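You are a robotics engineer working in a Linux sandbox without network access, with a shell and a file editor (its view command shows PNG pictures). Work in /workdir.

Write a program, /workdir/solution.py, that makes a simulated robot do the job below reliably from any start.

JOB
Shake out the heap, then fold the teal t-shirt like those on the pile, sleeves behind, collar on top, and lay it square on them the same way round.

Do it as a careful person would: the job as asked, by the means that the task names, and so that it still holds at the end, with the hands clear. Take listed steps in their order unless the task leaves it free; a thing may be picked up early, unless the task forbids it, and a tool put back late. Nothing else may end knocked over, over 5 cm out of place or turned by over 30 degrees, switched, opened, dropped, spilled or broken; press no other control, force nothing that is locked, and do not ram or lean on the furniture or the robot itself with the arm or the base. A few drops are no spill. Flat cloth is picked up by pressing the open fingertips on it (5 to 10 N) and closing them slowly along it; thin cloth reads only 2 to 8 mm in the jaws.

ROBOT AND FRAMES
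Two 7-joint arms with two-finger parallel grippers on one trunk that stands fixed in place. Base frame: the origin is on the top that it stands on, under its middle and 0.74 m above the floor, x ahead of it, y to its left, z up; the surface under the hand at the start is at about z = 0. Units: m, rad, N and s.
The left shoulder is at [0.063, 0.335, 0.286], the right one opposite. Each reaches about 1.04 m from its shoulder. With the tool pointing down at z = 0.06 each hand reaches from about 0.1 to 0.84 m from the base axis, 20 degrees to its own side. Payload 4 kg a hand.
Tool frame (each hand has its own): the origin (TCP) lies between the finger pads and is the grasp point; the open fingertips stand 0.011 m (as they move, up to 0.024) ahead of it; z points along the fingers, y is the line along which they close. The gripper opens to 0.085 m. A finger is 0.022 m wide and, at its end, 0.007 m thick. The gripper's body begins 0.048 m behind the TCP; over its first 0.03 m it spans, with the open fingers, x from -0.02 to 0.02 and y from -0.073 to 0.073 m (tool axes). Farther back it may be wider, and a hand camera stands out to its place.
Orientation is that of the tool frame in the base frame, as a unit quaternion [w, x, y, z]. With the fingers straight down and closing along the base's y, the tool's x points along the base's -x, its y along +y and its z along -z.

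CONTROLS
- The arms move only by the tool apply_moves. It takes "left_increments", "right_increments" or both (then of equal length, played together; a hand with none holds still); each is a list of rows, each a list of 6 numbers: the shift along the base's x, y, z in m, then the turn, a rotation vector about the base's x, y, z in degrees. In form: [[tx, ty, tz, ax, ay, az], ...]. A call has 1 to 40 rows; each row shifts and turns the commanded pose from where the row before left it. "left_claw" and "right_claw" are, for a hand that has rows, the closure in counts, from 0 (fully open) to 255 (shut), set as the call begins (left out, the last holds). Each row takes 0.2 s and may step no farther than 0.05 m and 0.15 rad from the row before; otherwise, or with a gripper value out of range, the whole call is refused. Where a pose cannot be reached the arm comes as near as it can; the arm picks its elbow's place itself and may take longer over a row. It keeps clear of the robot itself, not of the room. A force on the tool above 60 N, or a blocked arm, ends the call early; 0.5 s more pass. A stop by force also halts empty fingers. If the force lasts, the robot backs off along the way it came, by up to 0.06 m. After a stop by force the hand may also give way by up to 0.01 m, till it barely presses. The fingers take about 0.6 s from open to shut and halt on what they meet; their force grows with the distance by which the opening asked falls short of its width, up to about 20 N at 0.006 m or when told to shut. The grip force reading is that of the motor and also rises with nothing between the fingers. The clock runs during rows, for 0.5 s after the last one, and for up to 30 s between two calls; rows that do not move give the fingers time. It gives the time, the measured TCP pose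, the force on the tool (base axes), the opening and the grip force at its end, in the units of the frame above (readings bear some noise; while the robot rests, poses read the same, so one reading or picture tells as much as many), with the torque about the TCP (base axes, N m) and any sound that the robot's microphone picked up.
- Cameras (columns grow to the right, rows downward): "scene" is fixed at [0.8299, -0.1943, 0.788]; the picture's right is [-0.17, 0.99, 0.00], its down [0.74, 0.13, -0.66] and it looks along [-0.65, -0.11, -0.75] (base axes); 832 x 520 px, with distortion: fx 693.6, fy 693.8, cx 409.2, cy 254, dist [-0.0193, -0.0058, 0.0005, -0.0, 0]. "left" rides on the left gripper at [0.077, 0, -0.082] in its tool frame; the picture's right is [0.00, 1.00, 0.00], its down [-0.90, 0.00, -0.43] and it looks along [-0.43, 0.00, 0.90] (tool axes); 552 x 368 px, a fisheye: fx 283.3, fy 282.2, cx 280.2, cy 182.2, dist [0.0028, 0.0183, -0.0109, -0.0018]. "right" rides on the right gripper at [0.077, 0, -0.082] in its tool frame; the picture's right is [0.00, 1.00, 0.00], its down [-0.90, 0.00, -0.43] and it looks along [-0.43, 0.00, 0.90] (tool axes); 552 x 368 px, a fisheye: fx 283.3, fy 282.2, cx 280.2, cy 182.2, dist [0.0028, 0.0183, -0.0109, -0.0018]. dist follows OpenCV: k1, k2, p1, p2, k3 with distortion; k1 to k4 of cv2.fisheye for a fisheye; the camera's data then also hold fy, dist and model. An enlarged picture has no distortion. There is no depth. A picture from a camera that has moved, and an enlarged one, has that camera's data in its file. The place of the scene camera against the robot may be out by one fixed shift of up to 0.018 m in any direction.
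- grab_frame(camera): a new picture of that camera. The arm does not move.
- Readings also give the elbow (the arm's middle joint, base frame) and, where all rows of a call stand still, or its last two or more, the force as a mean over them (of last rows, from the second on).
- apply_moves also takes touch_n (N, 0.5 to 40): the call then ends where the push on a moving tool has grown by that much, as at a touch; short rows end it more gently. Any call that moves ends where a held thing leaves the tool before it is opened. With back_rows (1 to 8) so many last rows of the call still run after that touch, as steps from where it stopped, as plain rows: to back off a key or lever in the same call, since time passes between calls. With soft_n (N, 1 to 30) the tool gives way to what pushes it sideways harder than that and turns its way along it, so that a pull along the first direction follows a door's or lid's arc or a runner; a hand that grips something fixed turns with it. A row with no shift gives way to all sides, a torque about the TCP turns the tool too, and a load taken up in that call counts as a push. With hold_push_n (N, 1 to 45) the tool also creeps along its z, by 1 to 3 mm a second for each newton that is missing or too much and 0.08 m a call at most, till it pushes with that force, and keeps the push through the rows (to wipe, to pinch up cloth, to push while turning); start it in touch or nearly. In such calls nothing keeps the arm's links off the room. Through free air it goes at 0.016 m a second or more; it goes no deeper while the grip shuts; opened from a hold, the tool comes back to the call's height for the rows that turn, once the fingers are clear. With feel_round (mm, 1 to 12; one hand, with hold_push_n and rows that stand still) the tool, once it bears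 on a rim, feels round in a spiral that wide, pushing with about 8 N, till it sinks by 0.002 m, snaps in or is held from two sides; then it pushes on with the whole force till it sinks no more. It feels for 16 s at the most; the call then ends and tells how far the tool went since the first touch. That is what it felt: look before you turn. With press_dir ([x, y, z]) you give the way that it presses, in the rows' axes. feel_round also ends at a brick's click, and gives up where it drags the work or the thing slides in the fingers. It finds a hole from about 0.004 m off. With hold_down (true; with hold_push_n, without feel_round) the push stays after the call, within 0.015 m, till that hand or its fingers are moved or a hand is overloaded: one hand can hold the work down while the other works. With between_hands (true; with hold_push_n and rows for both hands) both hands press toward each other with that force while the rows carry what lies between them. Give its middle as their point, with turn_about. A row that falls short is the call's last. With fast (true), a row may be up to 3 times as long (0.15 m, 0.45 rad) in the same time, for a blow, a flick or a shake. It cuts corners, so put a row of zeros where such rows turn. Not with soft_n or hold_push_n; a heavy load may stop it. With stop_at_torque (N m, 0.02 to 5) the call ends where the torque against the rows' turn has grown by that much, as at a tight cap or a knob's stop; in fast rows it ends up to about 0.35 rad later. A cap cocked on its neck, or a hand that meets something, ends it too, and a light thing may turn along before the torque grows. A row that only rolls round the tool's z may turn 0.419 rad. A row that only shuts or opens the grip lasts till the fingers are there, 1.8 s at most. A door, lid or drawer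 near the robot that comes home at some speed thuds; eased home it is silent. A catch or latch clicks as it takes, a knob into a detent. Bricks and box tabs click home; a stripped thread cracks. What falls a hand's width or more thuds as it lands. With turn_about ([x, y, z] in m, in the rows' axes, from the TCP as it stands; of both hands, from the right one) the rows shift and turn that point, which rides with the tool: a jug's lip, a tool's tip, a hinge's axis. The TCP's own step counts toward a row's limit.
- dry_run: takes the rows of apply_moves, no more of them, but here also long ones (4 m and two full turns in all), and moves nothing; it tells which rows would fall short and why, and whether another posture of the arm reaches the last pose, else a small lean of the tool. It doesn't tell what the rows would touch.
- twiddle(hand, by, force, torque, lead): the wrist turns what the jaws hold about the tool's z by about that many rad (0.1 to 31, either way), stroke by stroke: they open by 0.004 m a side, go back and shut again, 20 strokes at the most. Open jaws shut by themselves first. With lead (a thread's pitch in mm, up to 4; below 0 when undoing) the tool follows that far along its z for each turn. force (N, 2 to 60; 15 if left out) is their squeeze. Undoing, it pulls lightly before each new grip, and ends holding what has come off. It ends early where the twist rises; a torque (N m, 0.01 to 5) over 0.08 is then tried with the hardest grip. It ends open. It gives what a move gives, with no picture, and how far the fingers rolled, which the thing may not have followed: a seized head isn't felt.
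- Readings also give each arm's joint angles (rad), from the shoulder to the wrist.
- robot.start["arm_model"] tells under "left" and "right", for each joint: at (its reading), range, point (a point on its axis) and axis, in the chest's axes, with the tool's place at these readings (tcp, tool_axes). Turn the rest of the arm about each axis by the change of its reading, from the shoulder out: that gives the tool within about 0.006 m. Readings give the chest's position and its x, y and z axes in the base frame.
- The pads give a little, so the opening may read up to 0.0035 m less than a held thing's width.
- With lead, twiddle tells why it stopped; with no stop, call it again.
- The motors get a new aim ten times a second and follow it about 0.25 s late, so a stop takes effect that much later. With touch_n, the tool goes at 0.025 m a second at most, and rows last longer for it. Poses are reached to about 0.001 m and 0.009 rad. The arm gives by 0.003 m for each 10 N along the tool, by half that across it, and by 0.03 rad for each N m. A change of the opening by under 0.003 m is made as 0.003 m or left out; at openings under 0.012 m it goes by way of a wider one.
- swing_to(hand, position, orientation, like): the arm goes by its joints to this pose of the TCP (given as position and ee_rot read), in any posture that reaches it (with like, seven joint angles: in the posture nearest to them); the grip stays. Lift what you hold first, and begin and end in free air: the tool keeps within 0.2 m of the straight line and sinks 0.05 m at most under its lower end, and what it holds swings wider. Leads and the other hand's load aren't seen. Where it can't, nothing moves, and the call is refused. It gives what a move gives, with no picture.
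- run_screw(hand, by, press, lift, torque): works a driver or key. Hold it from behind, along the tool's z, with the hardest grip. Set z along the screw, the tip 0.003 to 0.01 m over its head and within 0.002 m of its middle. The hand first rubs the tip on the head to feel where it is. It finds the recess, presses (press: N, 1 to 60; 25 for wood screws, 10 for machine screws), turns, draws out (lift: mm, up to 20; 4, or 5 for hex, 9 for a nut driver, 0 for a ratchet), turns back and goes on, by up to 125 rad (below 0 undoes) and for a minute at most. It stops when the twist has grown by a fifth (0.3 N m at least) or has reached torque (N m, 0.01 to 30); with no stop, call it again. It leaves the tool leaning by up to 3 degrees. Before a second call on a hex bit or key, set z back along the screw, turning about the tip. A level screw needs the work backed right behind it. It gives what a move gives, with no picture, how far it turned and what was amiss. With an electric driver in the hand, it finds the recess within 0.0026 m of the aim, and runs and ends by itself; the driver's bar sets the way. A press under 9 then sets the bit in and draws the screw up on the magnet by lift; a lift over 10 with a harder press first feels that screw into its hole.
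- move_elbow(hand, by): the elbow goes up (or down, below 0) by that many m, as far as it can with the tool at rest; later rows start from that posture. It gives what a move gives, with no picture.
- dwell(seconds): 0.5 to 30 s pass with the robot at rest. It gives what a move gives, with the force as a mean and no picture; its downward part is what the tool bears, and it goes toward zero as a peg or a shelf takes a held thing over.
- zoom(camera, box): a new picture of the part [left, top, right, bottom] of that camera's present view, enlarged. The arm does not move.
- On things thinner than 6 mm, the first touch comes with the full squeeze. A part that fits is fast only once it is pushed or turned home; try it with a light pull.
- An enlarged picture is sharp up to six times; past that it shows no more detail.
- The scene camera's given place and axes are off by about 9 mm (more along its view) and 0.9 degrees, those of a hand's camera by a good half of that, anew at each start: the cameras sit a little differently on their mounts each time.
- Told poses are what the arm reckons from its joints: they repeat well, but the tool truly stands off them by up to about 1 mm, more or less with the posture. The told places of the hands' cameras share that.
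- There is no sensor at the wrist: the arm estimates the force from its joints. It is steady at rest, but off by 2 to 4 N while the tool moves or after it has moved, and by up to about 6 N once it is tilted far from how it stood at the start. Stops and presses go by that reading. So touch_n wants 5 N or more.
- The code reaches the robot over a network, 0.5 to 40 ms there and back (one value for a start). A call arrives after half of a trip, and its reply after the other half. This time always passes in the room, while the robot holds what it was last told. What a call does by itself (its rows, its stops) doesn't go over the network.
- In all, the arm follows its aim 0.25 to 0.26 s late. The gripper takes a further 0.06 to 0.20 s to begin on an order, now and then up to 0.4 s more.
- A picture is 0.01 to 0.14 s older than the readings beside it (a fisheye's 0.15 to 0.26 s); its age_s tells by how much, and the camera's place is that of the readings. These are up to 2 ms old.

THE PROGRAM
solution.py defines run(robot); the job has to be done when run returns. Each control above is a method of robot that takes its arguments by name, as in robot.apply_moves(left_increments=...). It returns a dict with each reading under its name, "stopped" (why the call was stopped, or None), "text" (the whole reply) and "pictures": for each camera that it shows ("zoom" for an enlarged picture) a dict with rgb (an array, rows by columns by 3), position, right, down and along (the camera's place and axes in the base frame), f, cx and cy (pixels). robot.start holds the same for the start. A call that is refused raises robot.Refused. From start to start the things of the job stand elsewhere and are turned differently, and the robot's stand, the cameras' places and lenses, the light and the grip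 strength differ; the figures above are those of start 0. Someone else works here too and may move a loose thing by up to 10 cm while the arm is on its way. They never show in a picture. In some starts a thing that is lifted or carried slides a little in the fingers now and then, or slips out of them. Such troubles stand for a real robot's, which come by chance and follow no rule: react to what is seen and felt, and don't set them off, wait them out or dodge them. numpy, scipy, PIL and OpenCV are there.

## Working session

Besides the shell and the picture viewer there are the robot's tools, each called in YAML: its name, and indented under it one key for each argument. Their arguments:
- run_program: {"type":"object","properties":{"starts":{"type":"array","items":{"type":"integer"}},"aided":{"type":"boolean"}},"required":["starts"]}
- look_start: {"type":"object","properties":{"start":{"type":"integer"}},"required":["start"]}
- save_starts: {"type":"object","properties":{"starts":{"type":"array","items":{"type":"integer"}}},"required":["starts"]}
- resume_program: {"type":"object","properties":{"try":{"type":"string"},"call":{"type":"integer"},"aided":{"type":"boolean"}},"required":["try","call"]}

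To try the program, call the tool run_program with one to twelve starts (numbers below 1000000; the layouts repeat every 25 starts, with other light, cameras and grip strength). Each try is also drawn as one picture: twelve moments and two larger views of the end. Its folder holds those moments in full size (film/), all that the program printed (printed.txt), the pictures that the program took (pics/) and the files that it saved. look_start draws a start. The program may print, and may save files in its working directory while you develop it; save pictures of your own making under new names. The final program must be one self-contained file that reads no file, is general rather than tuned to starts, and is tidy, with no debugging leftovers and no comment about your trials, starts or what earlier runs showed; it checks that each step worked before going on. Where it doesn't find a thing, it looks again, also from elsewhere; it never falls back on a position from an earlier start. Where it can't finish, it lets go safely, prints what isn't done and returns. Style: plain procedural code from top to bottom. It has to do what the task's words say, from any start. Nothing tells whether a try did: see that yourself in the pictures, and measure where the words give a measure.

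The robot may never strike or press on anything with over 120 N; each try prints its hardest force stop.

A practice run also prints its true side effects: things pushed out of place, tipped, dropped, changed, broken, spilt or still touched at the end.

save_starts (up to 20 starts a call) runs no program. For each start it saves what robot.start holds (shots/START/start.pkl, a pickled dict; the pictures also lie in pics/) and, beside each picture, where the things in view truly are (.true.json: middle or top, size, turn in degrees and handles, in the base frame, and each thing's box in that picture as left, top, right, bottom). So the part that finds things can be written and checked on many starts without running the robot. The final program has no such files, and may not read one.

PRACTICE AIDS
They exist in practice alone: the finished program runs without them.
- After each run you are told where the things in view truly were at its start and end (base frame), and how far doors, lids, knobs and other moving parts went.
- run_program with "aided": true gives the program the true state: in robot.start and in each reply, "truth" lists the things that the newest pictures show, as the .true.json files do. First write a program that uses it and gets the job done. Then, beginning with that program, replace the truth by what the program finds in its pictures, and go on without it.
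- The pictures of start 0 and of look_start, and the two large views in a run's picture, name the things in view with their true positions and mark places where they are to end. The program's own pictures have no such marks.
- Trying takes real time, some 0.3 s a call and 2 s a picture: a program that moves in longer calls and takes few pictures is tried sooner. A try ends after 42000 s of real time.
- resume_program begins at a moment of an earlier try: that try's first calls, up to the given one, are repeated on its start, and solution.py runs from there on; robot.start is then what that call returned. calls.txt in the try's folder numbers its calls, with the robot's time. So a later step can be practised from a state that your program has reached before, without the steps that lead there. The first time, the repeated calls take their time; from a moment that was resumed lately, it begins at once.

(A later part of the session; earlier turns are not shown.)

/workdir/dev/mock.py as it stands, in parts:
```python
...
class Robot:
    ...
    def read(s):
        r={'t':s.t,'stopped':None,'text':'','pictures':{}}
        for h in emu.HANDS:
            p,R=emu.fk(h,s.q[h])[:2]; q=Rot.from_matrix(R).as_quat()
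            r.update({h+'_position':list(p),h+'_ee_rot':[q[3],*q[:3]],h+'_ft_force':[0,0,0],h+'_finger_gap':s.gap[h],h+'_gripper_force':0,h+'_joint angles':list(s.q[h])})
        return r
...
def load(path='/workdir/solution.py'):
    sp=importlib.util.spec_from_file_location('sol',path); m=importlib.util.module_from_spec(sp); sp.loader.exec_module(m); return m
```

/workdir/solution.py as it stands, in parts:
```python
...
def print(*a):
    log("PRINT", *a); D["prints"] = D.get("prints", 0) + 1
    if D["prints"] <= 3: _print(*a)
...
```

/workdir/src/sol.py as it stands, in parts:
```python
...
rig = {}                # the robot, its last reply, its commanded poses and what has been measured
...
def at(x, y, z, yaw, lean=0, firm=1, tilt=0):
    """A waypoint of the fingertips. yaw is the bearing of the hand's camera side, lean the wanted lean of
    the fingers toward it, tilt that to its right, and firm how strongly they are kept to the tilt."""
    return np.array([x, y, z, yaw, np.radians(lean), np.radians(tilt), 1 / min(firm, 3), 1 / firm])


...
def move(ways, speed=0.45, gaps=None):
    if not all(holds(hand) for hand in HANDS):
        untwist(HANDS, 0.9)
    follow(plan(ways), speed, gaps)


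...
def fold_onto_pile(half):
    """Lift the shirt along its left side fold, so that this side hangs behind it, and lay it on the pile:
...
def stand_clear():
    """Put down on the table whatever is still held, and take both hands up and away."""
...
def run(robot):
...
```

```bash
cd /workdir; cat > dev/names.py <<'E'
import sys, dis, builtins, importlib.util, types, ast
p=sys.argv[1] if len(sys.argv)>1 else '/workdir/solution.py'
sp=importlib.util.spec_from_file_location('s',p); m=importlib.util.module_from_spec(sp); sp.loader.exec_module(m)
used=set()
def walk(c):
    for i in dis.get_instructions(c):
        if i.opname in('LOAD_GLOBAL','LOAD_NAME'):
            used.add(i.argval)
            if not hasattr(m,i.argval) and not hasattr(builtins,i.argval): print('UNDEFINED',i.argval,'in',c.co_name)
    for k in c.co_consts:
        if isinstance(k,types.CodeType): walk(k)
src=open(p).read(); walk(compile(src,p,'exec'))
print('unused:',[n for n in vars(m) if n not in used and not n.startswith('__') and n!='run'])
import inspect
for n in ast.walk(ast.parse(src)):
    if isinstance(n,ast.Call) and isinstance(n.func,ast.Name) and isinstance(getattr(m,n.func.id,None),types.FunctionType) and not any(isinstance(a,ast.Starred) for a in n.args) and all(k.arg for k in n.keywords):
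        try: inspect.signature(getattr(m,n.func.id)).bind(*n.args,**{k.arg:0 for k in n.keywords})
        except TypeError as e: print('BAD CALL',n.func.id,n.lineno,e)
E
python3 dev/names.py src/sol.py; python3 dev/names.py; cd dev; cat > m7.py <<'E'
from mock import *
os.makedirs('/tmp/m_start0',exist_ok=True); os.chdir('/tmp/m_start0')
m=load('/workdir/src/sol.py'); m.STEPS=0; r=Robot(0); m.run(r)
m.rig['pile']={'middle':np.array([0.366,0.125]),'yaw':3,'length':0.348,'width':0.27,'top':0.039,'near':-0.012}; m.rig['edge']=0.57
m.move({'right':[m.at(0.355,0.1,0.42,0)]})
m.fold_onto_pile({'fold':np.array([0.54,-0.39]),'yaw':1,'length':0.358}); m.stand_clear()
E
python3 m7.py | cut -c1-170 | tail -22
```

```text
unused: []
unused: ['snap']
Not done: the shirt does not lie neatly folded on the pile.
  4 t=  6.8 rows 11 gap 0.184 over 0.00 back -0.05 [0.44 0.44 0.32] [0.35 0.1  0.44] [0. 0. 0. 0. 0. 0. 0.] [ 0.8  0.6 -0.6  1.7  0.4  1.9 -1.2] 
  5 t=  9.1 rows  9 gap 0.083 over 0.00 back 0.00 [ 0.51 -0.25  0.16] [ 0.27 -0.25  0.16] [ 1.   1.1  0.6  1.7 -0.3  1.4 -0.8] [ 0.7  0.5 -0.7  2.4  0.3  1.8 -1.1] 
6 swing right [ 0.27 -0.25  0.16] 0.0 [ 0.3  0.  -0.   2.4  0.   0.7 -0.3]
  7 t= 12.2 rows  3 gap 0.030 over 0.00 back 0.00 [ 0.51 -0.25  0.04] [ 0.27 -0.25  0.04] [ 1.   1.3  0.4  0.5 -0.3  1.4 -0.9] [ 0.3  0.5 -0.1  2.5 -0.   0.6 -0.3] 
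  8 t= 13.1 rows  2 gap 0.031 over 0.00 back 0.00 [ 0.51 -0.25  0.02] [ 0.27 -0.25  0.02] [ 1.   1.3  0.4  0.5 -0.3  1.3 -0.9] [ 0.3  0.6 -0.1  2.5 -0.   0.3 -0.3] 
  9 t= 13.8 rows  1 gap 0.031 over 0.00 back 0.00 [ 0.51 -0.25  0.02] [ 0.27 -0.25  0.02] [ 1.   1.3  0.4  0.5 -0.3  1.3 -0.9] [ 0.3  0.6 -0.1  2.5 -0.   0.2 -0.3] 
 10 t= 14.5 rows  1 gap 0.030 over 0.00 back 0.00 [ 0.51 -0.25  0.02] [ 0.27 -0.25  0.03] [ 1.   1.3  0.4  0.5 -0.3  1.3 -0.9] [ 0.3  0.6 -0.1  2.5 -0.   0.2 -0.3] 
 11 t= 15.2 rows  1 gap 0.030 over 0.00 back 0.00 [ 0.51 -0.25  0.03] [ 0.27 -0.25  0.03] [ 1.   1.3  0.4  0.5 -0.3  1.3 -0.9] [ 0.3  0.5 -0.1  2.5 -0.   0.2 -0.3] 
 12 t= 15.9 rows  1 gap 0.030 over 0.00 back 0.00 [ 0.51 -0.25  0.03] [ 0.27 -0.25  0.03] [ 1.   1.3  0.4  0.5 -0.3  1.3 -0.9] [ 0.3  0.5 -0.1  2.5 -0.   0.2 -0.3] 
 13 t= 16.6 rows  1 gap 0.030 over 0.00 back 0.00 [ 0.51 -0.25  0.03] [ 0.27 -0.25  0.03] [ 1.   1.3  0.4  0.5 -0.3  1.3 -0.9] [ 0.3  0.5 -0.1  2.5 -0.   0.2 -0.3] 
 14 t= 21.3 rows 21 gap 0.024 over 0.00 back -0.12 [0.51 0.18 0.54] [0.26 0.16 0.54] [ 1.   1.3  0.4  0.7 -0.3  1.9 -0.9] [ 1.   0.5 -0.8  2.5  0.5  1.9 -0.9] 
 15 t= 22.0 rows  1 gap 0.024 over 0.00 back 0.00 [0.51 0.18 0.54] [0.26 0.16 0.54] [ 0.5  0.3  0.4  0.7 -0.3  1.9 -0.3] [ 1.   0.5 -0.7  0.5  0.5  1.9 -0.9] 
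 16 t= 24.5 rows 10 gap 0.026 over 0.00 back 0.00 [ 0.52 -0.06  0.36] [ 0.28 -0.07  0.36] [ 0.8  0.8  0.4  0.8 -0.3  1.9 -0.7] [ 0.9  0.5 -0.8  1.6  0.4  1.9 -0.9] 
 17 t= 27.6 rows 13 gap 0.021 over 0.00 back 0.00 [0.51 0.25 0.08] [0.26 0.23 0.08] [ 0.8  0.7  0.4  1.8 -0.3  1.7 -0.6] [ 0.9  1.  -0.8  1.7  0.4  1.4 -1.4] 
 18 t= 28.3 rows  1 gap 0.026 over 0.00 back 0.00 [0.51 0.25 0.08] [0.26 0.23 0.08] [ 0.4  0.6  0.3  1.8 -0.3  0.7  0. ] [ 0.9  1.  -0.5  1.2  0.4  1.1 -1.4] 
 19 t= 29.4 rows  3 gap 0.026 over 0.00 back 0.00 [0.5  0.28 0.09] [0.26 0.27 0.09] [ 0.4  0.6  0.3  1.9 -0.3  0.7  0.1] [ 1.   1.  -0.6  1.1  0.4  1.2 -1.4] 
 20 t= 30.1 rows  1 gap 0.027 over 0.00 back 0.00 [0.5  0.28 0.09] [0.26 0.27 0.09] [ 0.3  0.6  0.3  1.9 -0.3  0.7  0.1] [ 1.   1.  -0.6  1.   0.4  1.2 -1.4] 
 21 t= 31.0 rows  2 gap 0.022 over 0.00 back 0.00 [0.5  0.28 0.17] [0.26 0.27 0.17] [ 0.3  0.5  0.4  1.8 -0.3  0.9  0.1] [ 1.   1.  -0.6  1.   0.4  1.3 -1.4] 
 22 t= 31.7 rows  1 gap 0.022 over 0.00 back 0.00 [0.5  0.28 0.17] [0.26 0.27 0.17] [ 0.3  0.4  0.4  1.8 -0.2  0.9  0.1] [ 1.   0.9 -0.6  1.   0.4  1.3 -1.4] 
 23 t= 32.4 rows  1 gap 0.023 over 0.00 back 0.00 [0.5  0.28 0.17] [0.26 0.27 0.17] [ 0.3  0.4  0.4  1.8 -0.2  0.9  0.1] [ 1.   0.9 -0.6  1.   0.4  1.3 -1.4] 
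 24 t= 35.5 rows 13 gap 0.041 over 0.00 back -0.06 [0.44 0.44 0.32] [ 0.3  -0.72  0.32] [ 0.3  0.4  0.5  1.8 -0.2  1.4  0.4] [ 0.9  0.8 -0.6  2.2  0.3  1.4 -1.6] 
```

run_program:
  starts: [400,401,405,410,412,423,429,458,488,516,544,570]
  aided: true

```text
start 400: the program ran to its end; ended at 191 s after 98 calls; force stops 0; side effects: none; picture: runs/017_start400/film.png
truly, at the start (base frame, m): teal t-shirt middle [0.36, -0.294, 0.041], its own corners (two of the hem, then the upper outer ends) [[0.347, -0.199, 0.009], [0.382, -0.302, 0.001], [0.253, -0.208, 0.008], [0.424, -0.218, 0.001]], the middle of its top edge [0.325, -0.4, 0.004], 12% lying open; folded teal t-shirt middle [0.367, 0.128, 0.029], turned 93.0 degrees; folded teal t-shirt middle [0.352, 0.12, 0.009], turned 90.0 degrees
truly, at the end (base frame, m): teal t-shirt middle [0.381, 0.128, 0.051], its own corners (two of the hem, then the upper outer ends) [[0.245, 0.115, 0.041], [0.259, 0.177, 0.054], [0.347, 0.089, 0.06], [0.328, 0.159, 0.04]], the middle of its top edge [0.197, 0.124, 0.041], 29% lying open; folded teal t-shirt middle [0.367, 0.128, 0.029], turned 93.0 degrees
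The shirt lies folded on the pile.

start 401: the program ran to its end; ended at 202 s after 103 calls; force stops 0; side effects: none; picture: runs/017_start401/film.png
truly, at the start (base frame, m): teal t-shirt middle [0.36, -0.294, 0.041], its own corners (two of the hem, then the upper outer ends) [[0.347, -0.199, 0.009], [0.382, -0.302, 0.001], [0.253, -0.208, 0.008], [0.424, -0.218, 0.001]], the middle of its top edge [0.325, -0.4, 0.004], 12% lying open; folded teal t-shirt middle [0.361, 0.111, 0.029], turned 91.0 degrees; folded teal t-shirt middle [0.344, 0.106, 0.009], turned 88.0 degrees
truly, at the end (base frame, m): teal t-shirt middle [0.372, 0.105, 0.05], its own corners (two of the hem, then the upper outer ends) [[0.232, 0.078, 0.041], [0.254, 0.192, 0.052], [0.335, 0.071, 0.055], [0.311, 0.143, 0.04]], the middle of its top edge [0.188, 0.113, 0.041], 30% lying open; folded teal t-shirt middle [0.361, 0.111, 0.029], turned 91.0 degrees
The shirt lies folded on the pile.

start 405: the program ran to its end; ended at 188 s after 99 calls; force stops 0; side effects: none; picture: runs/017_start405/film.png
truly, at the start (base frame, m): teal t-shirt middle [0.36, -0.294, 0.041], its own corners (two of the hem, then the upper outer ends) [[0.347, -0.199, 0.009], [0.382, -0.302, 0.001], [0.253, -0.208, 0.008], [0.424, -0.218, 0.001]], the middle of its top edge [0.325, -0.4, 0.004], 12% lying open; folded teal t-shirt middle [0.37, 0.116, 0.029], turned 91.0 degrees; folded teal t-shirt middle [0.353, 0.112, 0.009], turned 88.0 degrees
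truly, at the end (base frame, m): teal t-shirt middle [0.38, 0.115, 0.051], its own corners (two of the hem, then the upper outer ends) [[0.244, 0.105, 0.043], [0.254, 0.176, 0.047], [0.347, 0.076, 0.057], [0.325, 0.159, 0.04]], the middle of its top edge [0.195, 0.119, 0.042], 28% lying open; folded teal t-shirt middle [0.37, 0.116, 0.029], turned 91.0 degrees
The shirt lies folded on the pile.

start 410: the program ran to its end; ended at 182 s after 98 calls; force stops 0; side effects: none; picture: runs/017_start410/film.png
truly, at the start (base frame, m): teal t-shirt middle [0.36, -0.294, 0.041], its own corners (two of the hem, then the upper outer ends) [[0.347, -0.199, 0.009], [0.382, -0.302, 0.001], [0.253, -0.208, 0.008], [0.424, -0.218, 0.001]], the middle of its top edge [0.325, -0.4, 0.004], 12% lying open; folded teal t-shirt middle [0.37, 0.115, 0.029], turned 91.0 degrees; folded teal t-shirt middle [0.353, 0.109, 0.009], turned 89.0 degrees
truly, at the end (base frame, m): teal t-shirt middle [0.381, 0.114, 0.051], its own corners (two of the hem, then the upper outer ends) [[0.247, 0.101, 0.041], [0.239, 0.162, 0.041], [0.342, 0.072, 0.058], [0.325, 0.151, 0.04]], the middle of its top edge [0.197, 0.114, 0.041], 29% lying open; folded teal t-shirt middle [0.37, 0.115, 0.029], turned 91.0 degrees
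The shirt lies folded on the pile.

start 412: the program ran to its end; ended at 187 s after 97 calls; force stops 0; side effects: none; picture: runs/017_start412/film.png
truly, at the start (base frame, m): teal t-shirt middle [0.36, -0.294, 0.041], its own corners (two of the hem, then the upper outer ends) [[0.347, -0.199, 0.009], [0.382, -0.302, 0.001], [0.253, -0.208, 0.008], [0.424, -0.218, 0.001]], the middle of its top edge [0.325, -0.4, 0.004], 12% lying open; folded teal t-shirt middle [0.358, 0.091, 0.029], turned 96.0 degrees; folded teal t-shirt middle [0.344, 0.08, 0.009], turned 93.0 degrees
truly, at the end (base frame, m): teal t-shirt middle [0.369, 0.087, 0.052], its own corners (two of the hem, then the upper outer ends) [[0.214, 0.056, 0.041], [0.246, 0.139, 0.048], [0.339, 0.037, 0.054], [0.315, 0.116, 0.041]], the middle of its top edge [0.192, 0.073, 0.043], 28% lying open
The shirt lies folded on the pile.

start 423: the program ran to its end; ended at 195 s after 101 calls; force stops 0; side effects: none; picture: runs/017_start423/film.png
truly, at the start (base frame, m): teal t-shirt middle [0.36, -0.294, 0.041], its own corners (two of the hem, then the upper outer ends) [[0.347, -0.199, 0.009], [0.382, -0.302, 0.001], [0.253, -0.208, 0.008], [0.424, -0.218, 0.001]], the middle of its top edge [0.325, -0.4, 0.004], 12% lying open; folded teal t-shirt middle [0.361, 0.126, 0.029], turned 91.0 degrees; folded teal t-shirt middle [0.344, 0.121, 0.009], turned 89.0 degrees
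truly, at the end (base frame, m): teal t-shirt middle [0.373, 0.124, 0.05], its own corners (two of the hem, then the upper outer ends) [[0.249, 0.119, 0.047], [0.23, 0.177, 0.044], [0.336, 0.08, 0.057], [0.316, 0.176, 0.04]], the middle of its top edge [0.186, 0.122, 0.041], 29% lying open; folded teal t-shirt middle [0.361, 0.13, 0.029], turned 91.0 degrees
The shirt lies folded on the pile.

start 429: the program ran to its end; ended at 420 s after 216 calls; force stops 0; side effects: staff tee is still touched; picture: runs/017_start429/film.png
truly, at the start (base frame, m): teal t-shirt middle [0.36, -0.294, 0.041], its own corners (two of the hem, then the upper outer ends) [[0.347, -0.199, 0.009], [0.382, -0.302, 0.001], [0.253, -0.208, 0.008], [0.424, -0.218, 0.001]], the middle of its top edge [0.325, -0.4, 0.004], 12% lying open; folded teal t-shirt middle [0.366, 0.117, 0.029], turned 91.0 degrees; folded teal t-shirt middle [0.349, 0.112, 0.009], turned 89.0 degrees
truly, at the end (base frame, m): teal t-shirt middle [0.247, -0.421, 0.008], its own corners (two of the hem, then the upper outer ends) [[0.418, -0.353, 0.005], [0.134, -0.039, 0.026], [0.557, -0.309, 0.009], [0.051, -0.749, 0.027]], the middle of its top edge [0.376, -0.64, 0.002], 59% lying open; folded teal t-shirt middle [0.349, 0.112, 0.009], turned 89.0 degrees; folded teal t-shirt middle [0.366, 0.117, 0.029], turned 91.0 degrees
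A step failed: injected drop
A step failed: stopped in row 3 (right hand): the held thing left the tool; the commanded pose is now the measured one
A step failed: the arms have no room for a move

start 458: the program ran to its end; ended at 421 s after 198 calls; force stops 0; side effects: staff tee is still touched; picture: runs/017_start458/film.png
truly, at the start (base frame, m): teal t-shirt middle [0.36, -0.294, 0.041], its own corners (two of the hem, then the upper outer ends) [[0.347, -0.199, 0.009], [0.382, -0.302, 0.001], [0.253, -0.208, 0.008], [0.424, -0.218, 0.001]], the middle of its top edge [0.325, -0.4, 0.004], 12% lying open; folded teal t-shirt middle [0.366, 0.119, 0.029], turned 90.0 degrees; folded teal t-shirt middle [0.349, 0.116, 0.009], turned 88.0 degrees
truly, at the end (base frame, m): teal t-shirt middle [0.394, -0.124, 0.155], its own corners (two of the hem, then the upper outer ends) [[0.336, -0.041, 0.224], [0.381, -0.058, 0.47], [0.423, -0.137, 0.023], [0.49, -0.111, 0.001]], the middle of its top edge [0.368, -0.082, 0.004], 12% lying open; folded teal t-shirt middle [0.349, 0.116, 0.009], turned 88.0 degrees; folded teal t-shirt middle [0.366, 0.119, 0.029], turned 90.0 degrees
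A step failed: injected slip
A step failed: the fingers shut on nothing
dev time limit

start 488: the program ran to its end; ended at 423 s after 208 calls; force stops 0; side effects: staff tee is still touched; picture: runs/017_start488/film.png
truly, at the start (base frame, m): teal t-shirt middle [0.36, -0.294, 0.041], its own corners (two of the hem, then the upper outer ends) [[0.347, -0.199, 0.009], [0.382, -0.302, 0.001], [0.253, -0.208, 0.008], [0.424, -0.218, 0.001]], the middle of its top edge [0.325, -0.4, 0.004], 12% lying open; folded teal t-shirt middle [0.362, 0.13, 0.029], turned 87.0 degrees; folded teal t-shirt middle [0.345, 0.13, 0.009], turned 85.0 degrees
truly, at the end (base frame, m): teal t-shirt middle [0.372, -0.068, 0.219], its own corners (two of the hem, then the upper outer ends) [[0.371, -0.231, 0.009], [0.385, -0.024, 0.08], [0.392, -0.086, 0.627], [0.37, -0.186, 0.025]], the middle of its top edge [0.305, -0.019, 0.266], 7% lying open; folded teal t-shirt middle [0.345, 0.13, 0.009], turned 85.0 degrees; folded teal t-shirt middle [0.362, 0.13, 0.029], turned 87.0 degrees
A step failed: injected slip
A step failed: stopped in row 3 (left hand): the held thing left the tool; the commanded pose is now the measured one
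dev time limit

start 516: the program ran to its end; ended at 415 s after 205 calls; force stops 0; side effects: none; picture: runs/017_start516/film.png
truly, at the start (base frame, m): teal t-shirt middle [0.36, -0.294, 0.041], its own corners (two of the hem, then the upper outer ends) [[0.347, -0.199, 0.009], [0.382, -0.302, 0.001], [0.253, -0.208, 0.008], [0.424, -0.218, 0.001]], the middle of its top edge [0.325, -0.4, 0.004], 12% lying open; folded teal t-shirt middle [0.364, 0.066, 0.029], turned 90.0 degrees; folded teal t-shirt middle [0.347, 0.063, 0.009], turned 88.0 degrees
truly, at the end (base frame, m): teal t-shirt middle [0.376, 0.06, 0.051], its own corners (two of the hem, then the upper outer ends) [[0.243, 0.041, 0.043], [0.263, 0.13, 0.049], [0.319, 0.028, 0.052], [0.333, 0.075, 0.04]], the middle of its top edge [0.196, 0.057, 0.041], 29% lying open
The shirt lies folded on the pile.

start 544: the program ran to its end; ended at 421 s after 195 calls; force stops 0; side effects: staff tee is still touched; picture: runs/017_start544/film.png
truly, at the start (base frame, m): teal t-shirt middle [0.36, -0.294, 0.041], its own corners (two of the hem, then the upper outer ends) [[0.347, -0.199, 0.009], [0.382, -0.302, 0.001], [0.253, -0.208, 0.008], [0.424, -0.218, 0.001]], the middle of its top edge [0.325, -0.4, 0.004], 12% lying open; folded teal t-shirt middle [0.363, 0.137, 0.029], turned 91.0 degrees; folded teal t-shirt middle [0.345, 0.132, 0.009], turned 89.0 degrees
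truly, at the end (base frame, m): teal t-shirt middle [0.393, -0.09, 0.212], its own corners (two of the hem, then the upper outer ends) [[0.359, -0.036, 0.594], [0.309, -0.12, 0.257], [0.365, -0.231, 0.001], [0.412, -0.034, 0.097]], the middle of its top edge [0.36, -0.155, 0.005], 11% lying open; folded teal t-shirt middle [0.345, 0.132, 0.009], turned 89.0 degrees; folded teal t-shirt middle [0.363, 0.137, 0.029], turned 91.0 degrees
A step failed: the arms have no room for a move
A step failed: the arms have no room for a move
A step failed: the arms have no room for a move

start 570: the program ran to its end; ended at 421 s after 205 calls; force stops 0; side effects: staff tee is still touched; picture: runs/017_start570/film.png
truly, at the start (base frame, m): teal t-shirt middle [0.36, -0.294, 0.041], its own corners (two of the hem, then the upper outer ends) [[0.347, -0.199, 0.009], [0.382, -0.302, 0.001], [0.253, -0.208, 0.008], [0.424, -0.218, 0.001]], the middle of its top edge [0.325, -0.4, 0.004], 12% lying open; folded teal t-shirt middle [0.362, 0.11, 0.029], turned 94.0 degrees; folded teal t-shirt middle [0.346, 0.101, 0.009], turned 91.0 degrees
truly, at the end (base frame, m): teal t-shirt middle [0.16, -0.445, 0.011], its own corners (two of the hem, then the upper outer ends) [[0.375, -0.156, 0.015], [0.133, -0.103, 0.043], [0.089, -0.598, 0.023], [0.324, -0.723, 0.002]], the middle of its top edge [0.083, -0.72, 0.009], 48% lying open; folded teal t-shirt middle [0.362, 0.11, 0.029], turned 94.0 degrees; folded teal t-shirt middle [0.346, 0.101, 0.009], turned 91.0 degrees
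dev time limit
```

```bash
cd /workdir; cat dev/fin.py dev/sum.sh dev/lg.sh dev/rev.py; python3 dev/fin.py 017
```

```text
import sys,glob; sys.path.insert(0,'/workdir/dev')
from top import *
ims=[]
for d in sorted(sum([glob.glob('/workdir/runs/'+a+'*') for a in sys.argv[1:]],[])):
    f=sorted(glob.glob(d+'/p*lies_square.pkl'))
    if not f: continue
    p,T=pickle.load(open(f[-1],'rb')); y=0.12
    if T:
        s=[t for t in T if 'neck' in t][0]; P=max([t for t in T if 'size' in t and 'folded' in t['name']],key=lambda t:t['centre'][2]); y=P['centre'][1]
        R=RZ(P['yaw']-90)[:2,:2]; loc=lambda q:(np.array(q)[...,:2]-P['centre'][:2])@R
        print(d[-12:],'top',s['top_z'],'neck',loc(s['neck']),'corners',loc(s['corners']).ravel(),'hem',loc(s['own_corners'][:2]).ravel())
    ims.append(top(f[-1],(0.13,0.61,y-0.19,y+0.19),0.05,0.00125))
sheet(ims,6)
#!/bin/bash
for r in /workdir/runs/$1*; do echo ${r##*start} $(grep -E "^  -> (find_half_fold \{|lies_square)|!!|failed" $r/log.txt | sed -e "s/  -> find_half_fold//;s/'//g" | cut -c1-110| tr '\n' ' '); done
#!/bin/bash
# compact log
grep -v "new keys" /workdir/runs/$1/log.txt | awk '{k=$0; sub(/^\[[^]]*\]/,"",k); gsub(/F\[[^]]*\]/,"",k); if (k!=p) print; p=k}' | sed -e 's/F\[[^]]*\] //g' -e 's/  */ /g' | cut -c1-${2:-260}
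import sys,glob; sys.path.insert(0,'/workdir/dev')
from top import *
rows=[]
for d in sorted(sum([glob.glob('/workdir/runs/'+a+'*') for a in sys.argv[1:]],[])):
    fs=sorted(glob.glob(d+'/p*_next_step.pkl'))
    ims=[top(f,(0.08,0.62,-0.82,-0.02),0.004,0.002) for f in (fs[:1]+fs[1:][-2:])]
    ims+=[np.zeros((270,400,3),np.uint8)]*(3-len(ims))
    f=sorted(glob.glob(d+'/p*lies_square.pkl'))
    ims.append(top(f[-1],(0.08,0.62,-0.13,0.35),0.046,0.002) if f else np.zeros((270,240,3),np.uint8))
    rows.append(np.hstack([i[:270] for i in ims]))
sheet(rows,1)
017_start400 top 0.074 neck [-0.17   0.005] corners [ 0.179 -0.124  0.174  0.139 -0.149  0.134 -0.157 -0.125] hem [-0.123 -0.007 -0.105  0.055]
017_start401 top 0.076 neck [-0.173  0.005] corners [ 0.159 -0.151  0.178  0.125 -0.145  0.143 -0.155 -0.142] hem [-0.13  -0.031 -0.106  0.083]
017_start405 top 0.08 neck [-0.175  0.006] corners [ 0.158 -0.138  0.176  0.12  -0.152  0.136 -0.161 -0.127] hem [-0.126 -0.009 -0.115  0.062]
017_start410 top 0.076 neck [-0.173  0.002] corners [ 0.174 -0.121  0.172  0.143 -0.148  0.136 -0.156 -0.132] hem [-0.123 -0.012 -0.13   0.049]
017_start412 top 0.081 neck [-0.167 -0.001] corners [ 0.165 -0.136  0.179  0.118 -0.15   0.135 -0.156 -0.134] hem [-0.147 -0.02  -0.106  0.059]
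017_start423 top 0.074 neck [-0.175 -0.005] corners [ 0.176 -0.135  0.167  0.134 -0.15   0.134 -0.159 -0.146] hem [-0.112 -0.009 -0.13   0.049]
017_start516 top 0.081 neck [-0.168 -0.01 ] corners [ 0.171 -0.135  0.177  0.127 -0.156  0.132 -0.167 -0.141] hem [-0.121 -0.026 -0.101  0.063]
```

View /workdir/pics/m.png

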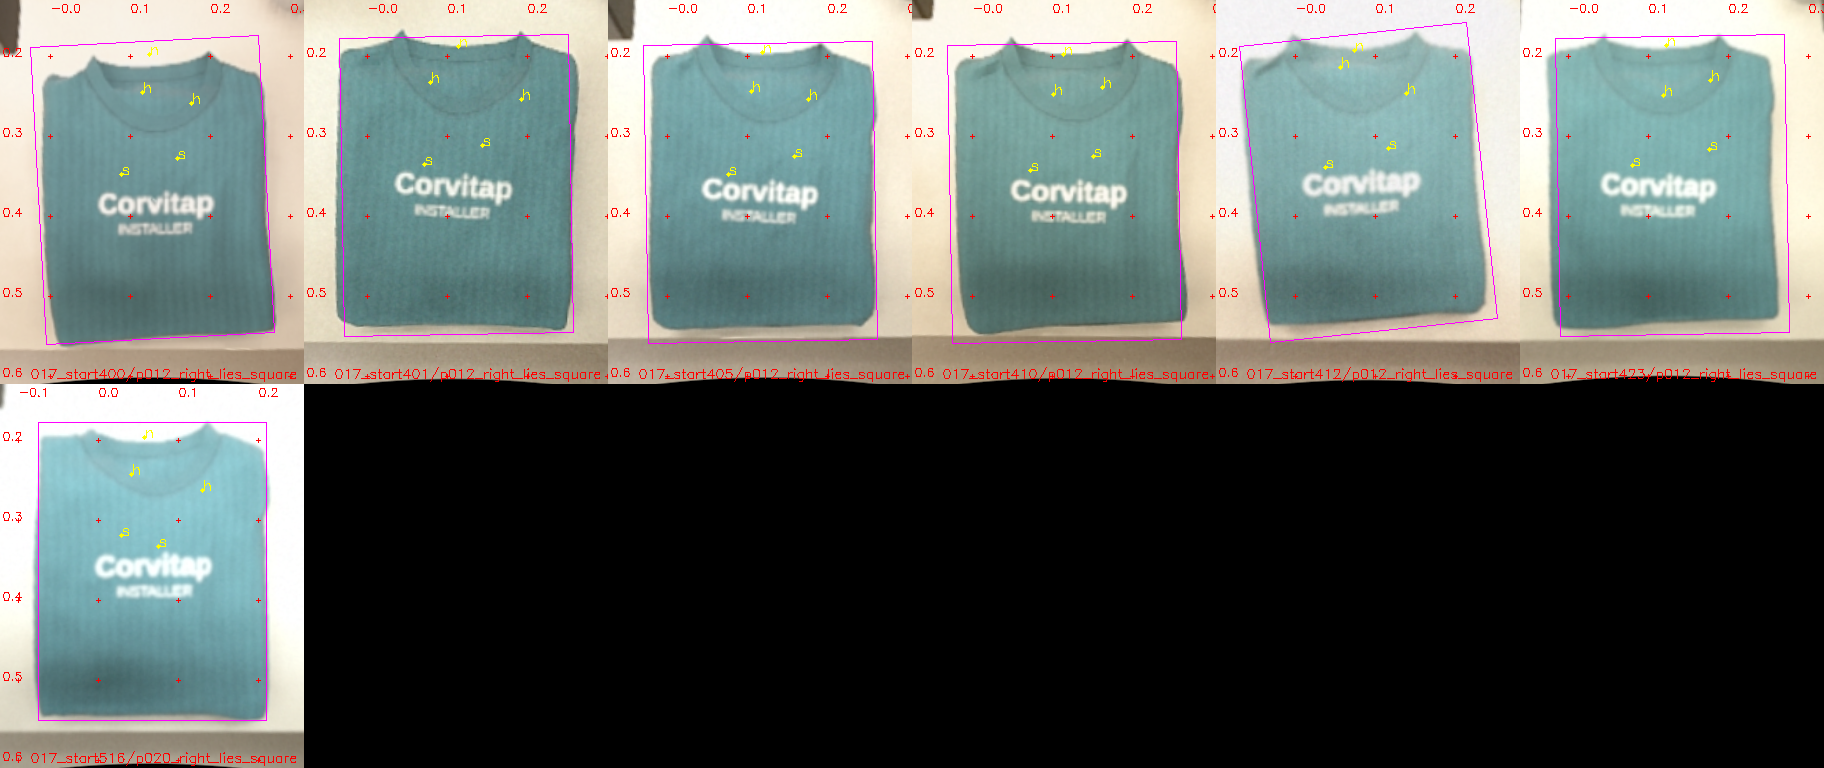

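```bash
cd /workdir; cat dev/top.py; for s in 429 458 488 516 544 570; do echo == $s; grep -E "PRINT|^  -> (find_tip|find_sh|find_half|take_low|lies|grip)|^   p0" runs/017_start$s/log.txt | sed -e 's/\[\[.*\]\] \[.*\] / /' | tail -n +7 | cut -c1-110 | tr '\n' ';' | sed -e 's/  */ /g;s/-> //g;s/find_half_fold None; //g'; echo; done
```

```text
import sys,pickle
sys.path.insert(0,'/workdir/dev')
from l1 import *
def top(f,box,z,res=0.001,truth=True):
    p,T=pickle.load(open(f,'rb'))
    im=ortho(p,*box,z=z,res=res)
    im=np.ascontiguousarray(np.clip(255*(im/255.)**0.75,0,255).astype(np.uint8))
    px=lambda q:(int(round((q[1]-box[2])/res)),int(round((q[0]-box[0])/res)))
    for x in np.arange(np.ceil(box[0]*10)/10,box[1],0.1):
        cv2.putText(im,'%.1f'%x,(2,px((x,0))[1]),0,0.4,(255,0,0))
        for y in np.arange(np.ceil(box[2]*10)/10,box[3],0.1):
            cv2.drawMarker(im,px((x,y)),(255,0,0),cv2.MARKER_CROSS,5); cv2.putText(im,'%.1f'%y,(px((0,y))[0],12),0,0.4,(255,0,0))
    for t in (T or []) if truth else []:
        if 'own_corners' in t:
            for i,q in enumerate(t['own_corners']+[t['neck']]): cv2.putText(im,'hhssn'[i],px(q),0,0.5,(255,255,0)); cv2.circle(im,px(q),2,(255,255,0),-1)
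        elif t['centre'][2]>0.02:
            R=RZ(t['yaw'])[:2,:2]
            c=[px(V(*t['centre'][:2])+R@V(a*t['size'][0]/2,b*t['size'][1]/2)) for a,b in((1,1),(1,-1),(-1,-1),(-1,1))]
            cv2.polylines(im,[np.array(c)],True,(255,0,255))
    cv2.putText(im,'/'.join(f.split('/')[-2:])[:-4],(30,im.shape[0]-6),0,0.45,(255,0,0))
    return im
def sheet(ims,cols,out='/workdir/pics/m.png'):
    h=max(i.shape[0] for i in ims); w=max(i.shape[1] for i in ims)
    W=np.zeros((h*((len(ims)+cols-1)//cols),w*cols,3),np.uint8)
    for n,i in enumerate(ims): W[n//cols*h:n//cols*h+i.shape[0],n%cols*w:n%cols*w+i.shape[1]]=i
    cv2.imwrite(out,W[...,::-1])
== 429
 p007_right_see_heap call 23 ([[0.347, -0.199, 0.009], [0.382, -0.302, 0.001], [0.253, -0.208, 0.008], [0.42; find_tip [0.232, -0.224]; grip_on_tip [0.2516, -0.2352, 130];PRINT A step failed: injected drop; p008_right_see_heap call 39 ([[0.489, -0.294, 0.002], [0.36, -0.219, 0.002], [0.258, -0.104, 0.003], [0.337; p009_right_see_heap call 42 ([[0.489, -0.294, 0.002], [0.36, -0.219, 0.002], [0.258, -0.104, 0.003], [0.337; find_tip [0.232, -0.114]; grip_on_tip [0.258, -0.1462, 140]; p010_right_shake_out call 58 ([[0.404, -0.152, 0.003], [0.39, -0.019, 0.215], [0.384, -0.015, 0.578], [0.36; p011_right_shake_out call 61 ([[0.398, -0.116, 0.002], [0.369, -0.115, 0.063], [0.382, -0.015, 0.43], [0.32; grip_on_tip [0.4035, -0.2172, 110]; take_lowest_corner 0.548; p012_right_next_step call 76 ([[0.134, -0.749, 0.016], [0.248, -0.608, 0.015], [0.139, -0.1, 0.006], [0.533; find_shoulders {'left': [0.2032, -0.176, -5.0306], 'right': [0.4963, -0.4416, -72.2575]}; p013_right_next_step call 93 ([[0.191, -0.609, 0.01], [0.225, -0.199, 0.002], [0.388, -0.205, 0.013], [0.33; find_half_fold {'fold': [0.5139, -0.4077], 'yaw': -2.3639, 'length':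 0.3388, 'skew': -0.0182}; find_tip [0.434, -0.106]; grip_on_tip [0.4237, -0.1262, 50]; p014_right_shake_out call 110 ([[0.451, -0.107, 0.005], [0.329, -0.112, 0.199], [0.398, -0.1, 0.596], [0.41; p015_right_shake_out call 113 ([[0.453, -0.112, 0.002], [0.321, -0.176, 0.067], [0.396, -0.106, 0.445], [0.; grip_on_tip [0.3932, -0.1691, 60];PRINT A step failed: stopped in row 3 (right hand): the held thing left the tool; the commanded pose is now th; p016_right_shake_out call 129 ([[0.451, -0.117, 0.003], [0.317, -0.076, 0.194], [0.326, -0.08, 0.595], [0.4; p017_right_shake_out call 132 ([[0.456, -0.125, 0.002], [0.314, -0.157, 0.06], [0.332, -0.091, 0.443], [0.4; grip_on_tip [0.3804, -0.1682, 110]; take_lowest_corner 0.4971; p018_right_next_step call 147 ([[0.606, -0.469, -0.143], [0.545, -0.084, 0.012], [0.09, -0.198, 0.003], [0.; find_half_fold {'fold': [0.6012, -0.3807], 'yaw': 8.5787, 'length': 0.6079, 'skew': 0.3319}; find_shoulders None; find_tip [0.544, -0.082]; grip_on_tip [0.5353, -0.1033, 70]; p019_right_shake_out call 164 ([[0.3, -0.084, 0.184], [0.377, -0.055, 0.611], [0.388, -0.012, 0.064], [0.47; grip_on_tip [0.4049, -0.2981, 0]; take_lowest_corner 0.72; p020_right_next_step call 179 ([[0.437, -0.426, 0.005], [0.14, -0.095, 0.015], [0.548, -0.439, 0.007], [0.0; find_shoulders {'left': [0.462, -0.5846, -119.2162], 'right': [0.098, -0.7688, -131.1853]};PRINT A step failed: the arms have no room for a move; p021_right_next_step call 183 ([[0.437, -0.426, 0.005], [0.14, -0.095, 0.015], [0.548, -0.439, 0.007], [0.0; find_shoulders {'left': [0.4632, -0.5833, -118.5635], 'right': [0.0993, -0.7673, -132.6384]};PRINT A step failed: the arms have no room for a move; p022_right_next_step call 187 ([[0.437, -0.426, 0.005], [0.14, -0.095, 0.015], [0.548, -0.439, 0.007], [0.0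; find_tip [0.142, -0.096]; grip_on_tip [0.1565, -0.153, 110]; p023_right_shake_out call 205 ([[0.35, -0.019, 0.273], [0.348, -0.019, 0.562], [0.375, -0.043, 0.161], [0.3; grip_on_tip [0.3538, -0.1723, 120]; take_lowest_corner 0.652;PRINT dev time limit;
== 458
 p007_right_see_heap call 23 ([[0.347, -0.199, 0.009], [0.382, -0.302, 0.001], [0.253, -0.208, 0.008], [0.42; find_tip [0.232, -0.222]; grip_on_tip [0.2514, -0.234, 130]; p008_right_shake_out call 40 ([[0.427, -0.212, 0.014], [0.348, -0.049, 0.117], [0.372, -0.044, 0.59], [0.32; grip_on_tip [0.4203, -0.1794, 100]; take_lowest_corner 0.6618; p009_right_next_step call 55 ([[0.034, -0.775, 0.002], [0.408, -0.558, 0.016], [0.151, -0.076, 0.006], [0.5; find_shoulders {'left': [0.2237, -0.1477, -18.3768], 'right': [0.4988, -0.4379, -75.6116]};PRINT A step failed: injected slip; p010_left_shake_out call 72 ([[0.402, -0.635, 0.007], [0.452, -0.364, 0.001], [0.334, -0.497, 0.057], [0.37; grip_on_tip [0.412, -0.3463, 100]; take_lowest_corner 0.72; p011_right_next_step call 88 ([[0.405, -0.326, 0.009], [0.173, -0.119, 0.002], [0.495, -0.499, 0.002], [0.1; find_shoulders None; find_tip [0.142, -0.096]; grip_on_tip [0.139, -0.1126, 120]; p012_right_shake_out call 105 ([[0.374, -0.02, 0.358], [0.398, -0.064, 0.613], [0.431, -0.053, 0.095], [0.4; grip_on_tip [0.3179, -0.1566, 50]; take_lowest_corner 0.636; p013_right_next_step call 121 ([[0.388, -0.292, 0.013], [0.157, -0.122, 0.015], [0.502, -0.479, 0.001], [0.; find_shoulders None; find_tip [0.142, -0.096]; grip_on_tip [0.1341, -0.1114, 100]; p014_right_shake_out call 139 ([[0.37, -0.024, 0.366], [0.386, -0.062, 0.621], [0.414, -0.024, 0.114], [0.4; grip_on_tip [0.3281, -0.1603, 70]; take_lowest_corner 0.6415; p015_right_next_step call 155 ([[0.396, -0.253, 0.013], [0.143, -0.114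, 0.022], [0.489, -0.493, 0.001], [0.; find_shoulders None; find_tip [0.144, -0.092]; grip_on_tip [0.1351, -0.1048, 100]; p016_right_shake_out call 172 ([[0.336, -0.038, 0.377], [0.379, -0.056, 0.621], [0.401, -0.021, 0.12], [0.4; grip_on_tip [0.3279, -0.1489, 70];PRINT A step failed: the fingers shut on nothing; p017_right_shake_out call 188 ([[0.339, -0.035, 0.374], [0.38, -0.056, 0.62], [0.403, -0.019, 0.117], [0.48; p018_right_shake_out call 191 ([[0.343, -0.053, 0.223], [0.381, -0.058, 0.47], [0.414, -0.148, 0.028], [0.4; grip_on_tip [0.478, -0.1885, 120];PRINT dev time limit;
== 488
 p007_right_see_heap call 23 ([[0.347, -0.199, 0.009], [0.382, -0.302, 0.001], [0.253, -0.208, 0.008], [0.42; find_tip [0.234, -0.22]; grip_on_tip [0.2522, -0.2328, 130]; p008_right_shake_out call 40 ([[0.415, -0.199, 0.014], [0.353, -0.048, 0.12], [0.372, -0.042, 0.593], [0.32; grip_on_tip [0.4151, -0.1768, 100]; take_lowest_corner 0.6597; p009_right_next_step call 55 ([[0.034, -0.766, 0.017], [0.415, -0.549, 0.015], [0.143, -0.073, 0.009], [0.5; find_shoulders {'left': [0.2372, -0.1401, -19.9271], 'right': [0.5057, -0.4347, -77.7392]}; p010_right_next_step call 74 ([[0.193, -0.619, 0.002], [0.235, -0.177, 0.002], [0.375, -0.106, 0.041], [0.3; find_half_fold {'fold': [0.5224, -0.3988], 'yaw': -1.3009, 'length': 0.3584, 'skew': 0.0698}; p011_right_measure_pile call 77 ([[0.193, -0.619, 0.002], [0.235, -0.177, 0.002], [0.375, -0.106, 0.041], [;PRINT A step failed: injected slip; p012_right_shake_out call 97 ([[0.414, -0.031, 0.124], [0.376, -0.027, 0.323], [0.419, -0.004, 0.342], [0.4; p013_right_shake_out call 100 ([[0.391, -0.062, 0.002], [0.38, -0.025, 0.173], [0.433, -0.006, 0.194], [0.4; p014_right_shake_out call 103 ([[0.394, -0.063, 0.002], [0.381, -0.049, 0.024], [0.419, -0.004,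 0.042], [0.; grip_on_tip [0.3664, -0.187, 0];PRINT A step failed: stopped in row 3 (left hand): the held thing left the tool; the commanded pose is now the; p015_right_next_step call 110 ([[0.395, -0.06, 0.002], [0.369, -0.052, 0.002], [0.418, 0.003, 0.04], [0.414; find_tip [0.498, -0.054]; grip_on_tip [0.4464, -0.08, 80]; p016_right_shake_out call 126 ([[0.392, -0.015, 0.175], [0.338, -0.012, 0.388], [0.284, -0.041, 0.418], [0.; p017_right_shake_out call 129 ([[0.382, -0.025, 0.024], [0.331, -0.017, 0.239], [0.282, -0.053, 0.271], [0.; p018_right_shake_out call 132 ([[0.379, -0.046, 0.001], [0.329, -0.035, 0.086], [0.281, -0.055, 0.122], [0.; grip_on_tip [0.4033, -0.2026, 120]; take_lowest_corner 0.382; p019_right_next_step call 147 ([[0.37, -0.575, 0.002], [0.297, -0.166, 0.011], [0.233, -0.149, 0.001], [0.3; find_shoulders None; find_tip [0.128, -0.118]; grip_on_tip [0.1415, -0.1377, 130]; p020_right_shake_out call 164 ([[0.367, -0.148, 0.007], [0.401, -0.135, 0.199], [0.383, -0.04, 0.524], [0.3; p021_right_shake_out call 167 ([[0.358, -0.155, 0.005], [0.34, -0.202, 0.07], [0.384, -0.052, 0.37], [0.399; grip_on_tip [0.3829, -0.1983, 90]; take_lowest_corner 0.5298; p022_right_next_step call 183 ([[0.259, -0.65, 0.012], [0.169, -0.599, 0.001], [0.241, -0.298, 0.002], [0.3; find_shoulders None; find_tip [0.214, -0.258]; grip_on_tip [0.2044, -0.2724, 150]; p023_right_shake_out call 200 ([[0.361, -0.22, 0.002], [0.385, -0.021, 0.081], [0.392, -0.086, 0.627], [0.3; grip_on_tip [0.3677, -0.1959, 90];PRINT dev time limit;
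== 516
 p007_right_see_heap call 22 ([[0.347, -0.199, 0.009], [0.382, -0.302, 0.001], [0.253, -0.208, 0.008], [0.42; find_tip [0.232, -0.222]; grip_on_tip [0.2513, -0.2333, 130]; p008_right_shake_out call 39 ([[0.408, -0.252, 0.012], [0.348, -0.098, 0.119], [0.372, -0.085, 0.592], [0.3; grip_on_tip [0.4111, -0.2252, 90]; take_lowest_corner 0.6659; p009_right_next_step call 54 ([[0.016, -0.77, 0.002], [0.403, -0.572, 0.015], [0.139, -0.089, 0.006], [0.53; find_shoulders {'left': [0.2267, -0.1568, -20.7023], 'right': [0.5014, -0.4518, -75.9398]}; p010_right_next_step call 71 ([[0.196, -0.645, 0.002], [0.224, -0.215, 0.002], [0.388, -0.178, 0.031], [0.3; find_half_fold {'fold': [0.5185, -0.4038], 'yaw': 0.5159, 'length': 0.3555, 'skew': 0.0183}; p011_right_measure_pile call 74 ([[0.196, -0.645, 0.002], [0.224, -0.215, 0.002], [0.388, -0.178, 0.031], [; p012_right_lies_square call 94 ([[0.24, 0.047, 0.041], [0.249, 0.131, 0.051], [0.349, 0.056, 0.056], [0.319; lies_square True; p013_right_next_step call 97 ([[0.24, 0.047, 0.041], [0.249, 0.131, 0.051], [0.349, 0.056, 0.056], [0.319, ; p014_right_shake_out call 113 ([[0.378, -0.183, 0.013], [0.44, -0.141, 0.011], [0.396, -0.029, 0.377], [0.3; grip_on_tip [0.3822, -0.1972, 80]; take_lowest_corner 0.6618; p015_right_next_step call 128 ([[0.048, -0.723, 0.022], [0.397, -0.678, 0.002], [0.407, -0.129, 0.007], [0.; find_shoulders None; find_tip [0.06, -0.73]; grip_on_tip [0.0805, -0.7192, 30]; p016_left_shake_out call 145 ([[0.394, -0.569, 0.625], [0.385, -0.597, 0.299], [0.388, -0.406, 0.003], [0.4; grip_on_tip [0.3809, -0.3986, 90]; take_lowest_corner 0.7038; p017_right_next_step call 162 ([[0.033, -0.766, 0.009], [0.235, -0.536, 0.006], [0.141, -0.118, 0.018], [0.; find_shoulders {'left': [0.2831, -0.1821, -27.7386], 'right': [0.488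, -0.5384, -88.5535]}; p018_right_next_step call 179 ([[0.212, -0.593, 0.004], [0.246, -0.182, 0.002], [0.371, -0.146, 0.025], [0.; find_half_fold {'fold': [0.5254, -0.3967], 'yaw': 0.467, 'length': 0.3581, 'skew': 0.072}; p019_right_measure_pile call 182 ([[0.212, -0.593, 0.004], [0.246, -0.182, 0.002], [0.371, -0.146, 0.025], ; p020_right_lies_square call 202 ([[0.243, 0.041, 0.043], [0.263, 0.13, 0.049], [0.319, 0.028, 0.052], [0.33; lies_square True;PRINT The shirt lies folded on the pile.;
== 544
 p007_right_see_heap call 23 ([[0.347, -0.199, 0.009], [0.382, -0.302, 0.001], [0.253, -0.208, 0.008], [0.42; find_tip [0.23, -0.222]; grip_on_tip [0.2496, -0.233, 130]; p008_left_shake_out call 40 ([[0.507, -0.405, 0.009], [0.367, -0.56, 0.121], [0.37, -0.543, 0.595], [0.383,; grip_on_tip [0.4746, -0.4214, 70]; take_lowest_corner 0.68; p009_right_next_step call 56 ([[0.141, -0.067, 0.018], [0.368, -0.422, 0.001], [-0.001, -0.764, 0.007], [0.; find_shoulders {'left': [0.4665, -0.5857, -123.4132], 'right': [0.1056, -0.748, -183.5568]};PRINT A step failed: the arms have no room for a move; p010_right_next_step call 63 ([[0.141, -0.067, 0.018], [0.368, -0.422, 0.001], [-0.001, -0.764, 0.007], [0.; find_shoulders {'left': [0.4653, -0.5871, -124.534], 'right': [0.1036, -0.7483, -180.6239]};PRINT A step failed: the arms have no room for a move; p011_right_next_step call 71 ([[0.141, -0.067, 0.018], [0.368, -0.422, 0.001], [-0.001, -0.764, 0.007], [0.; find_tip [0.154, -0.076]; grip_on_tip [0.1575, -0.1301, 100]; p012_right_shake_out call 90 ([[0.341, -0.026, 0.572], [0.337, -0.071, 0.28], [0.277, -0.206, 0.003], [0.35; grip_on_tip [0.298, -0.1916, 40]; take_lowest_corner 0.67; p013_right_next_step call 106 ([[0.136, -0.042, 0.013], [0.395, -0.35, 0.006], [0.042, -0.768, 0.013], [0.5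; find_shoulders {'left': [0.5094, -0.4938, -114.2149], 'right': [0.182, -0.73, -174.7873]};PRINT A step failed: the arms have no room for a move; p014_right_next_step call 112 ([[0.136, -0.042, 0.013], [0.395, -0.35, 0.006], [0.042, -0.768, 0.013], [0.5; find_shoulders {'left': [0.5081, -0.4964, -114.7641], 'right': [0.1813, -0.7301, -174.0589]};PRINT A step failed: the arms have no room for a move; p015_right_next_step call 119 ([[0.136, -0.042, 0.013], [0.395, -0.35, 0.006], [0.042, -0.768, 0.013], [0.5; find_tip [0.154, -0.074]; grip_on_tip [0.1562, -0.1178, 110]; p016_right_shake_out call 137 ([[0.341, 0.006, 0.552], [0.376, -0.009, 0.337], [0.291, -0.157, 0.001], [0.3; p017_right_shake_out call 140 ([[0.34, 0.007, 0.407], [0.378, -0.02, 0.186], [0.277, -0.169, 0.001], [0.412; grip_on_tip [0.4069, -0.2061, 0];PRINT A step failed: the fingers shut on nothing; p018_right_shake_out call 156 ([[0.339, 0.008, 0.555], [0.389, -0.005, 0.334], [0.272, -0.127, 0.001], [0.4; p019_right_shake_out call 159 ([[0.338, 0.009, 0.409], [0.393, -0.021, 0.179], [0.268, -0.151, 0.001], [0.4; grip_on_tip [0.4251, -0.2019, 120]; take_lowest_corner 0.5319; p020_right_next_step call 174 ([[0.152, -0.08, 0.006], [0.374, -0.34, 0.011], [0.249, -0.639, 0.009], [0.2,; find_shoulders None; find_tip [0.148, -0.084]; grip_on_tip [0.1431, -0.1038, 80]; p021_right_shake_out call 192 ([[0.359, -0.036, 0.594], [0.308, -0.117, 0.257], [0.365, -0.231, 0.001], [0.; grip_on_tip [0.388, -0.2292, 0];PRINT dev time limit;
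== 570
 p007_right_see_heap call 23 ([[0.347, -0.199, 0.009], [0.382, -0.302, 0.001], [0.253, -0.208, 0.008], [0.42; find_tip [0.228, -0.222]; grip_on_tip [0.2476, -0.2332, 130]; p008_right_shake_out call 40 ([[0.428, -0.223, 0.016], [0.354, -0.057, 0.111], [0.373, -0.051, 0.59], [0.32; grip_on_tip [0.4215, -0.1981, 100]; take_lowest_corner 0.674; p009_right_next_step call 55 ([[0.012, -0.776, 0.008], [0.406, -0.563, 0.015], [0.147, -0.078, 0.007], [0.5; find_shoulders {'left': [0.2353, -0.1464, -21.4349], 'right': [0.499, -0.4464, -77.0232]}; p010_right_next_step call 74 ([[0.191, -0.641, 0.002], [0.212, -0.188, 0.002], [0.318, -0.176, 0.005], [0.3; find_half_fold {'fold': [0.5137, -0.4048], 'yaw': -1.9067, 'length': 0.3526, 'skew': -0.0168}; find_tip [0.5, -0.164]; grip_on_tip [0.4874, -0.1832, 50]; p011_right_shake_out call 90 ([[0.407, -0.154, 0.086], [0.329, -0.032, 0.37], [0.336, -0.046, 0.46], [0.454; p012_right_shake_out call 93 ([[0.371, -0.201, 0.002], [0.348, -0.031, 0.215], [0.348, -0.04, 0.308], [0.44; grip_on_tip [0.4494, -0.19, 110]; take_lowest_corner 0.5175; p013_right_next_step call 108 ([[0.6, -0.433, -0.02], [0.38, -0.14, 0.002], [0.305, -0.174, 0.001], [0.167,; find_shoulders None; find_tip [0.05, -0.666]; grip_on_tip [0.0667, -0.6489, 40]; p014_left_shake_out call 125 ([[0.438, -0.55, 0.047], [0.352, -0.373, 0.002], [0.382, -0.571, 0.086], [0.36; grip_on_tip [0.3208, -0.3729, 110]; take_lowest_corner 0.72; p015_right_next_step call 140 ([[0.404, -0.334, 0.01], [0.158, -0.12, 0.006], [0.466, -0.487, 0.001], [0.10; find_shoulders None; find_tip [0.156, -0.104]; grip_on_tip [0.1659, -0.1266, 90]; p016_right_shake_out call 157 ([[0.36, -0.043, 0.358], [0.382, -0.063, 0.598], [0.421, -0.033, 0.098], [0.4; grip_on_tip [0.3267, -0.178, 70]; take_lowest_corner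 0.652; p017_right_next_step call 172 ([[0.377, -0.278, 0.007], [0.152, -0.097, 0.026], [0.508, -0.474, 0.003], [0.; find_shoulders None; find_tip [0.148, -0.084]; grip_on_tip [0.1508, -0.0917, 130]; p018_right_shake_out call 188 ([[0.467, -0.103, 0.375], [0.374, -0.054, 0.63], [0.424, -0.098, 0.109], [0.2; grip_on_tip [0.4278, -0.1586, 100]; take_lowest_corner 0.6331; p019_right_next_step call 203 ([[0.375, -0.156, 0.015], [0.133, -0.103, 0.043], [0.089, -0.598, 0.023], [0.; find_shoulders None; find_tip [0.154, -0.076]; grip_on_tip [0.1534, -0.0874, 120];PRINT dev time limit;
```

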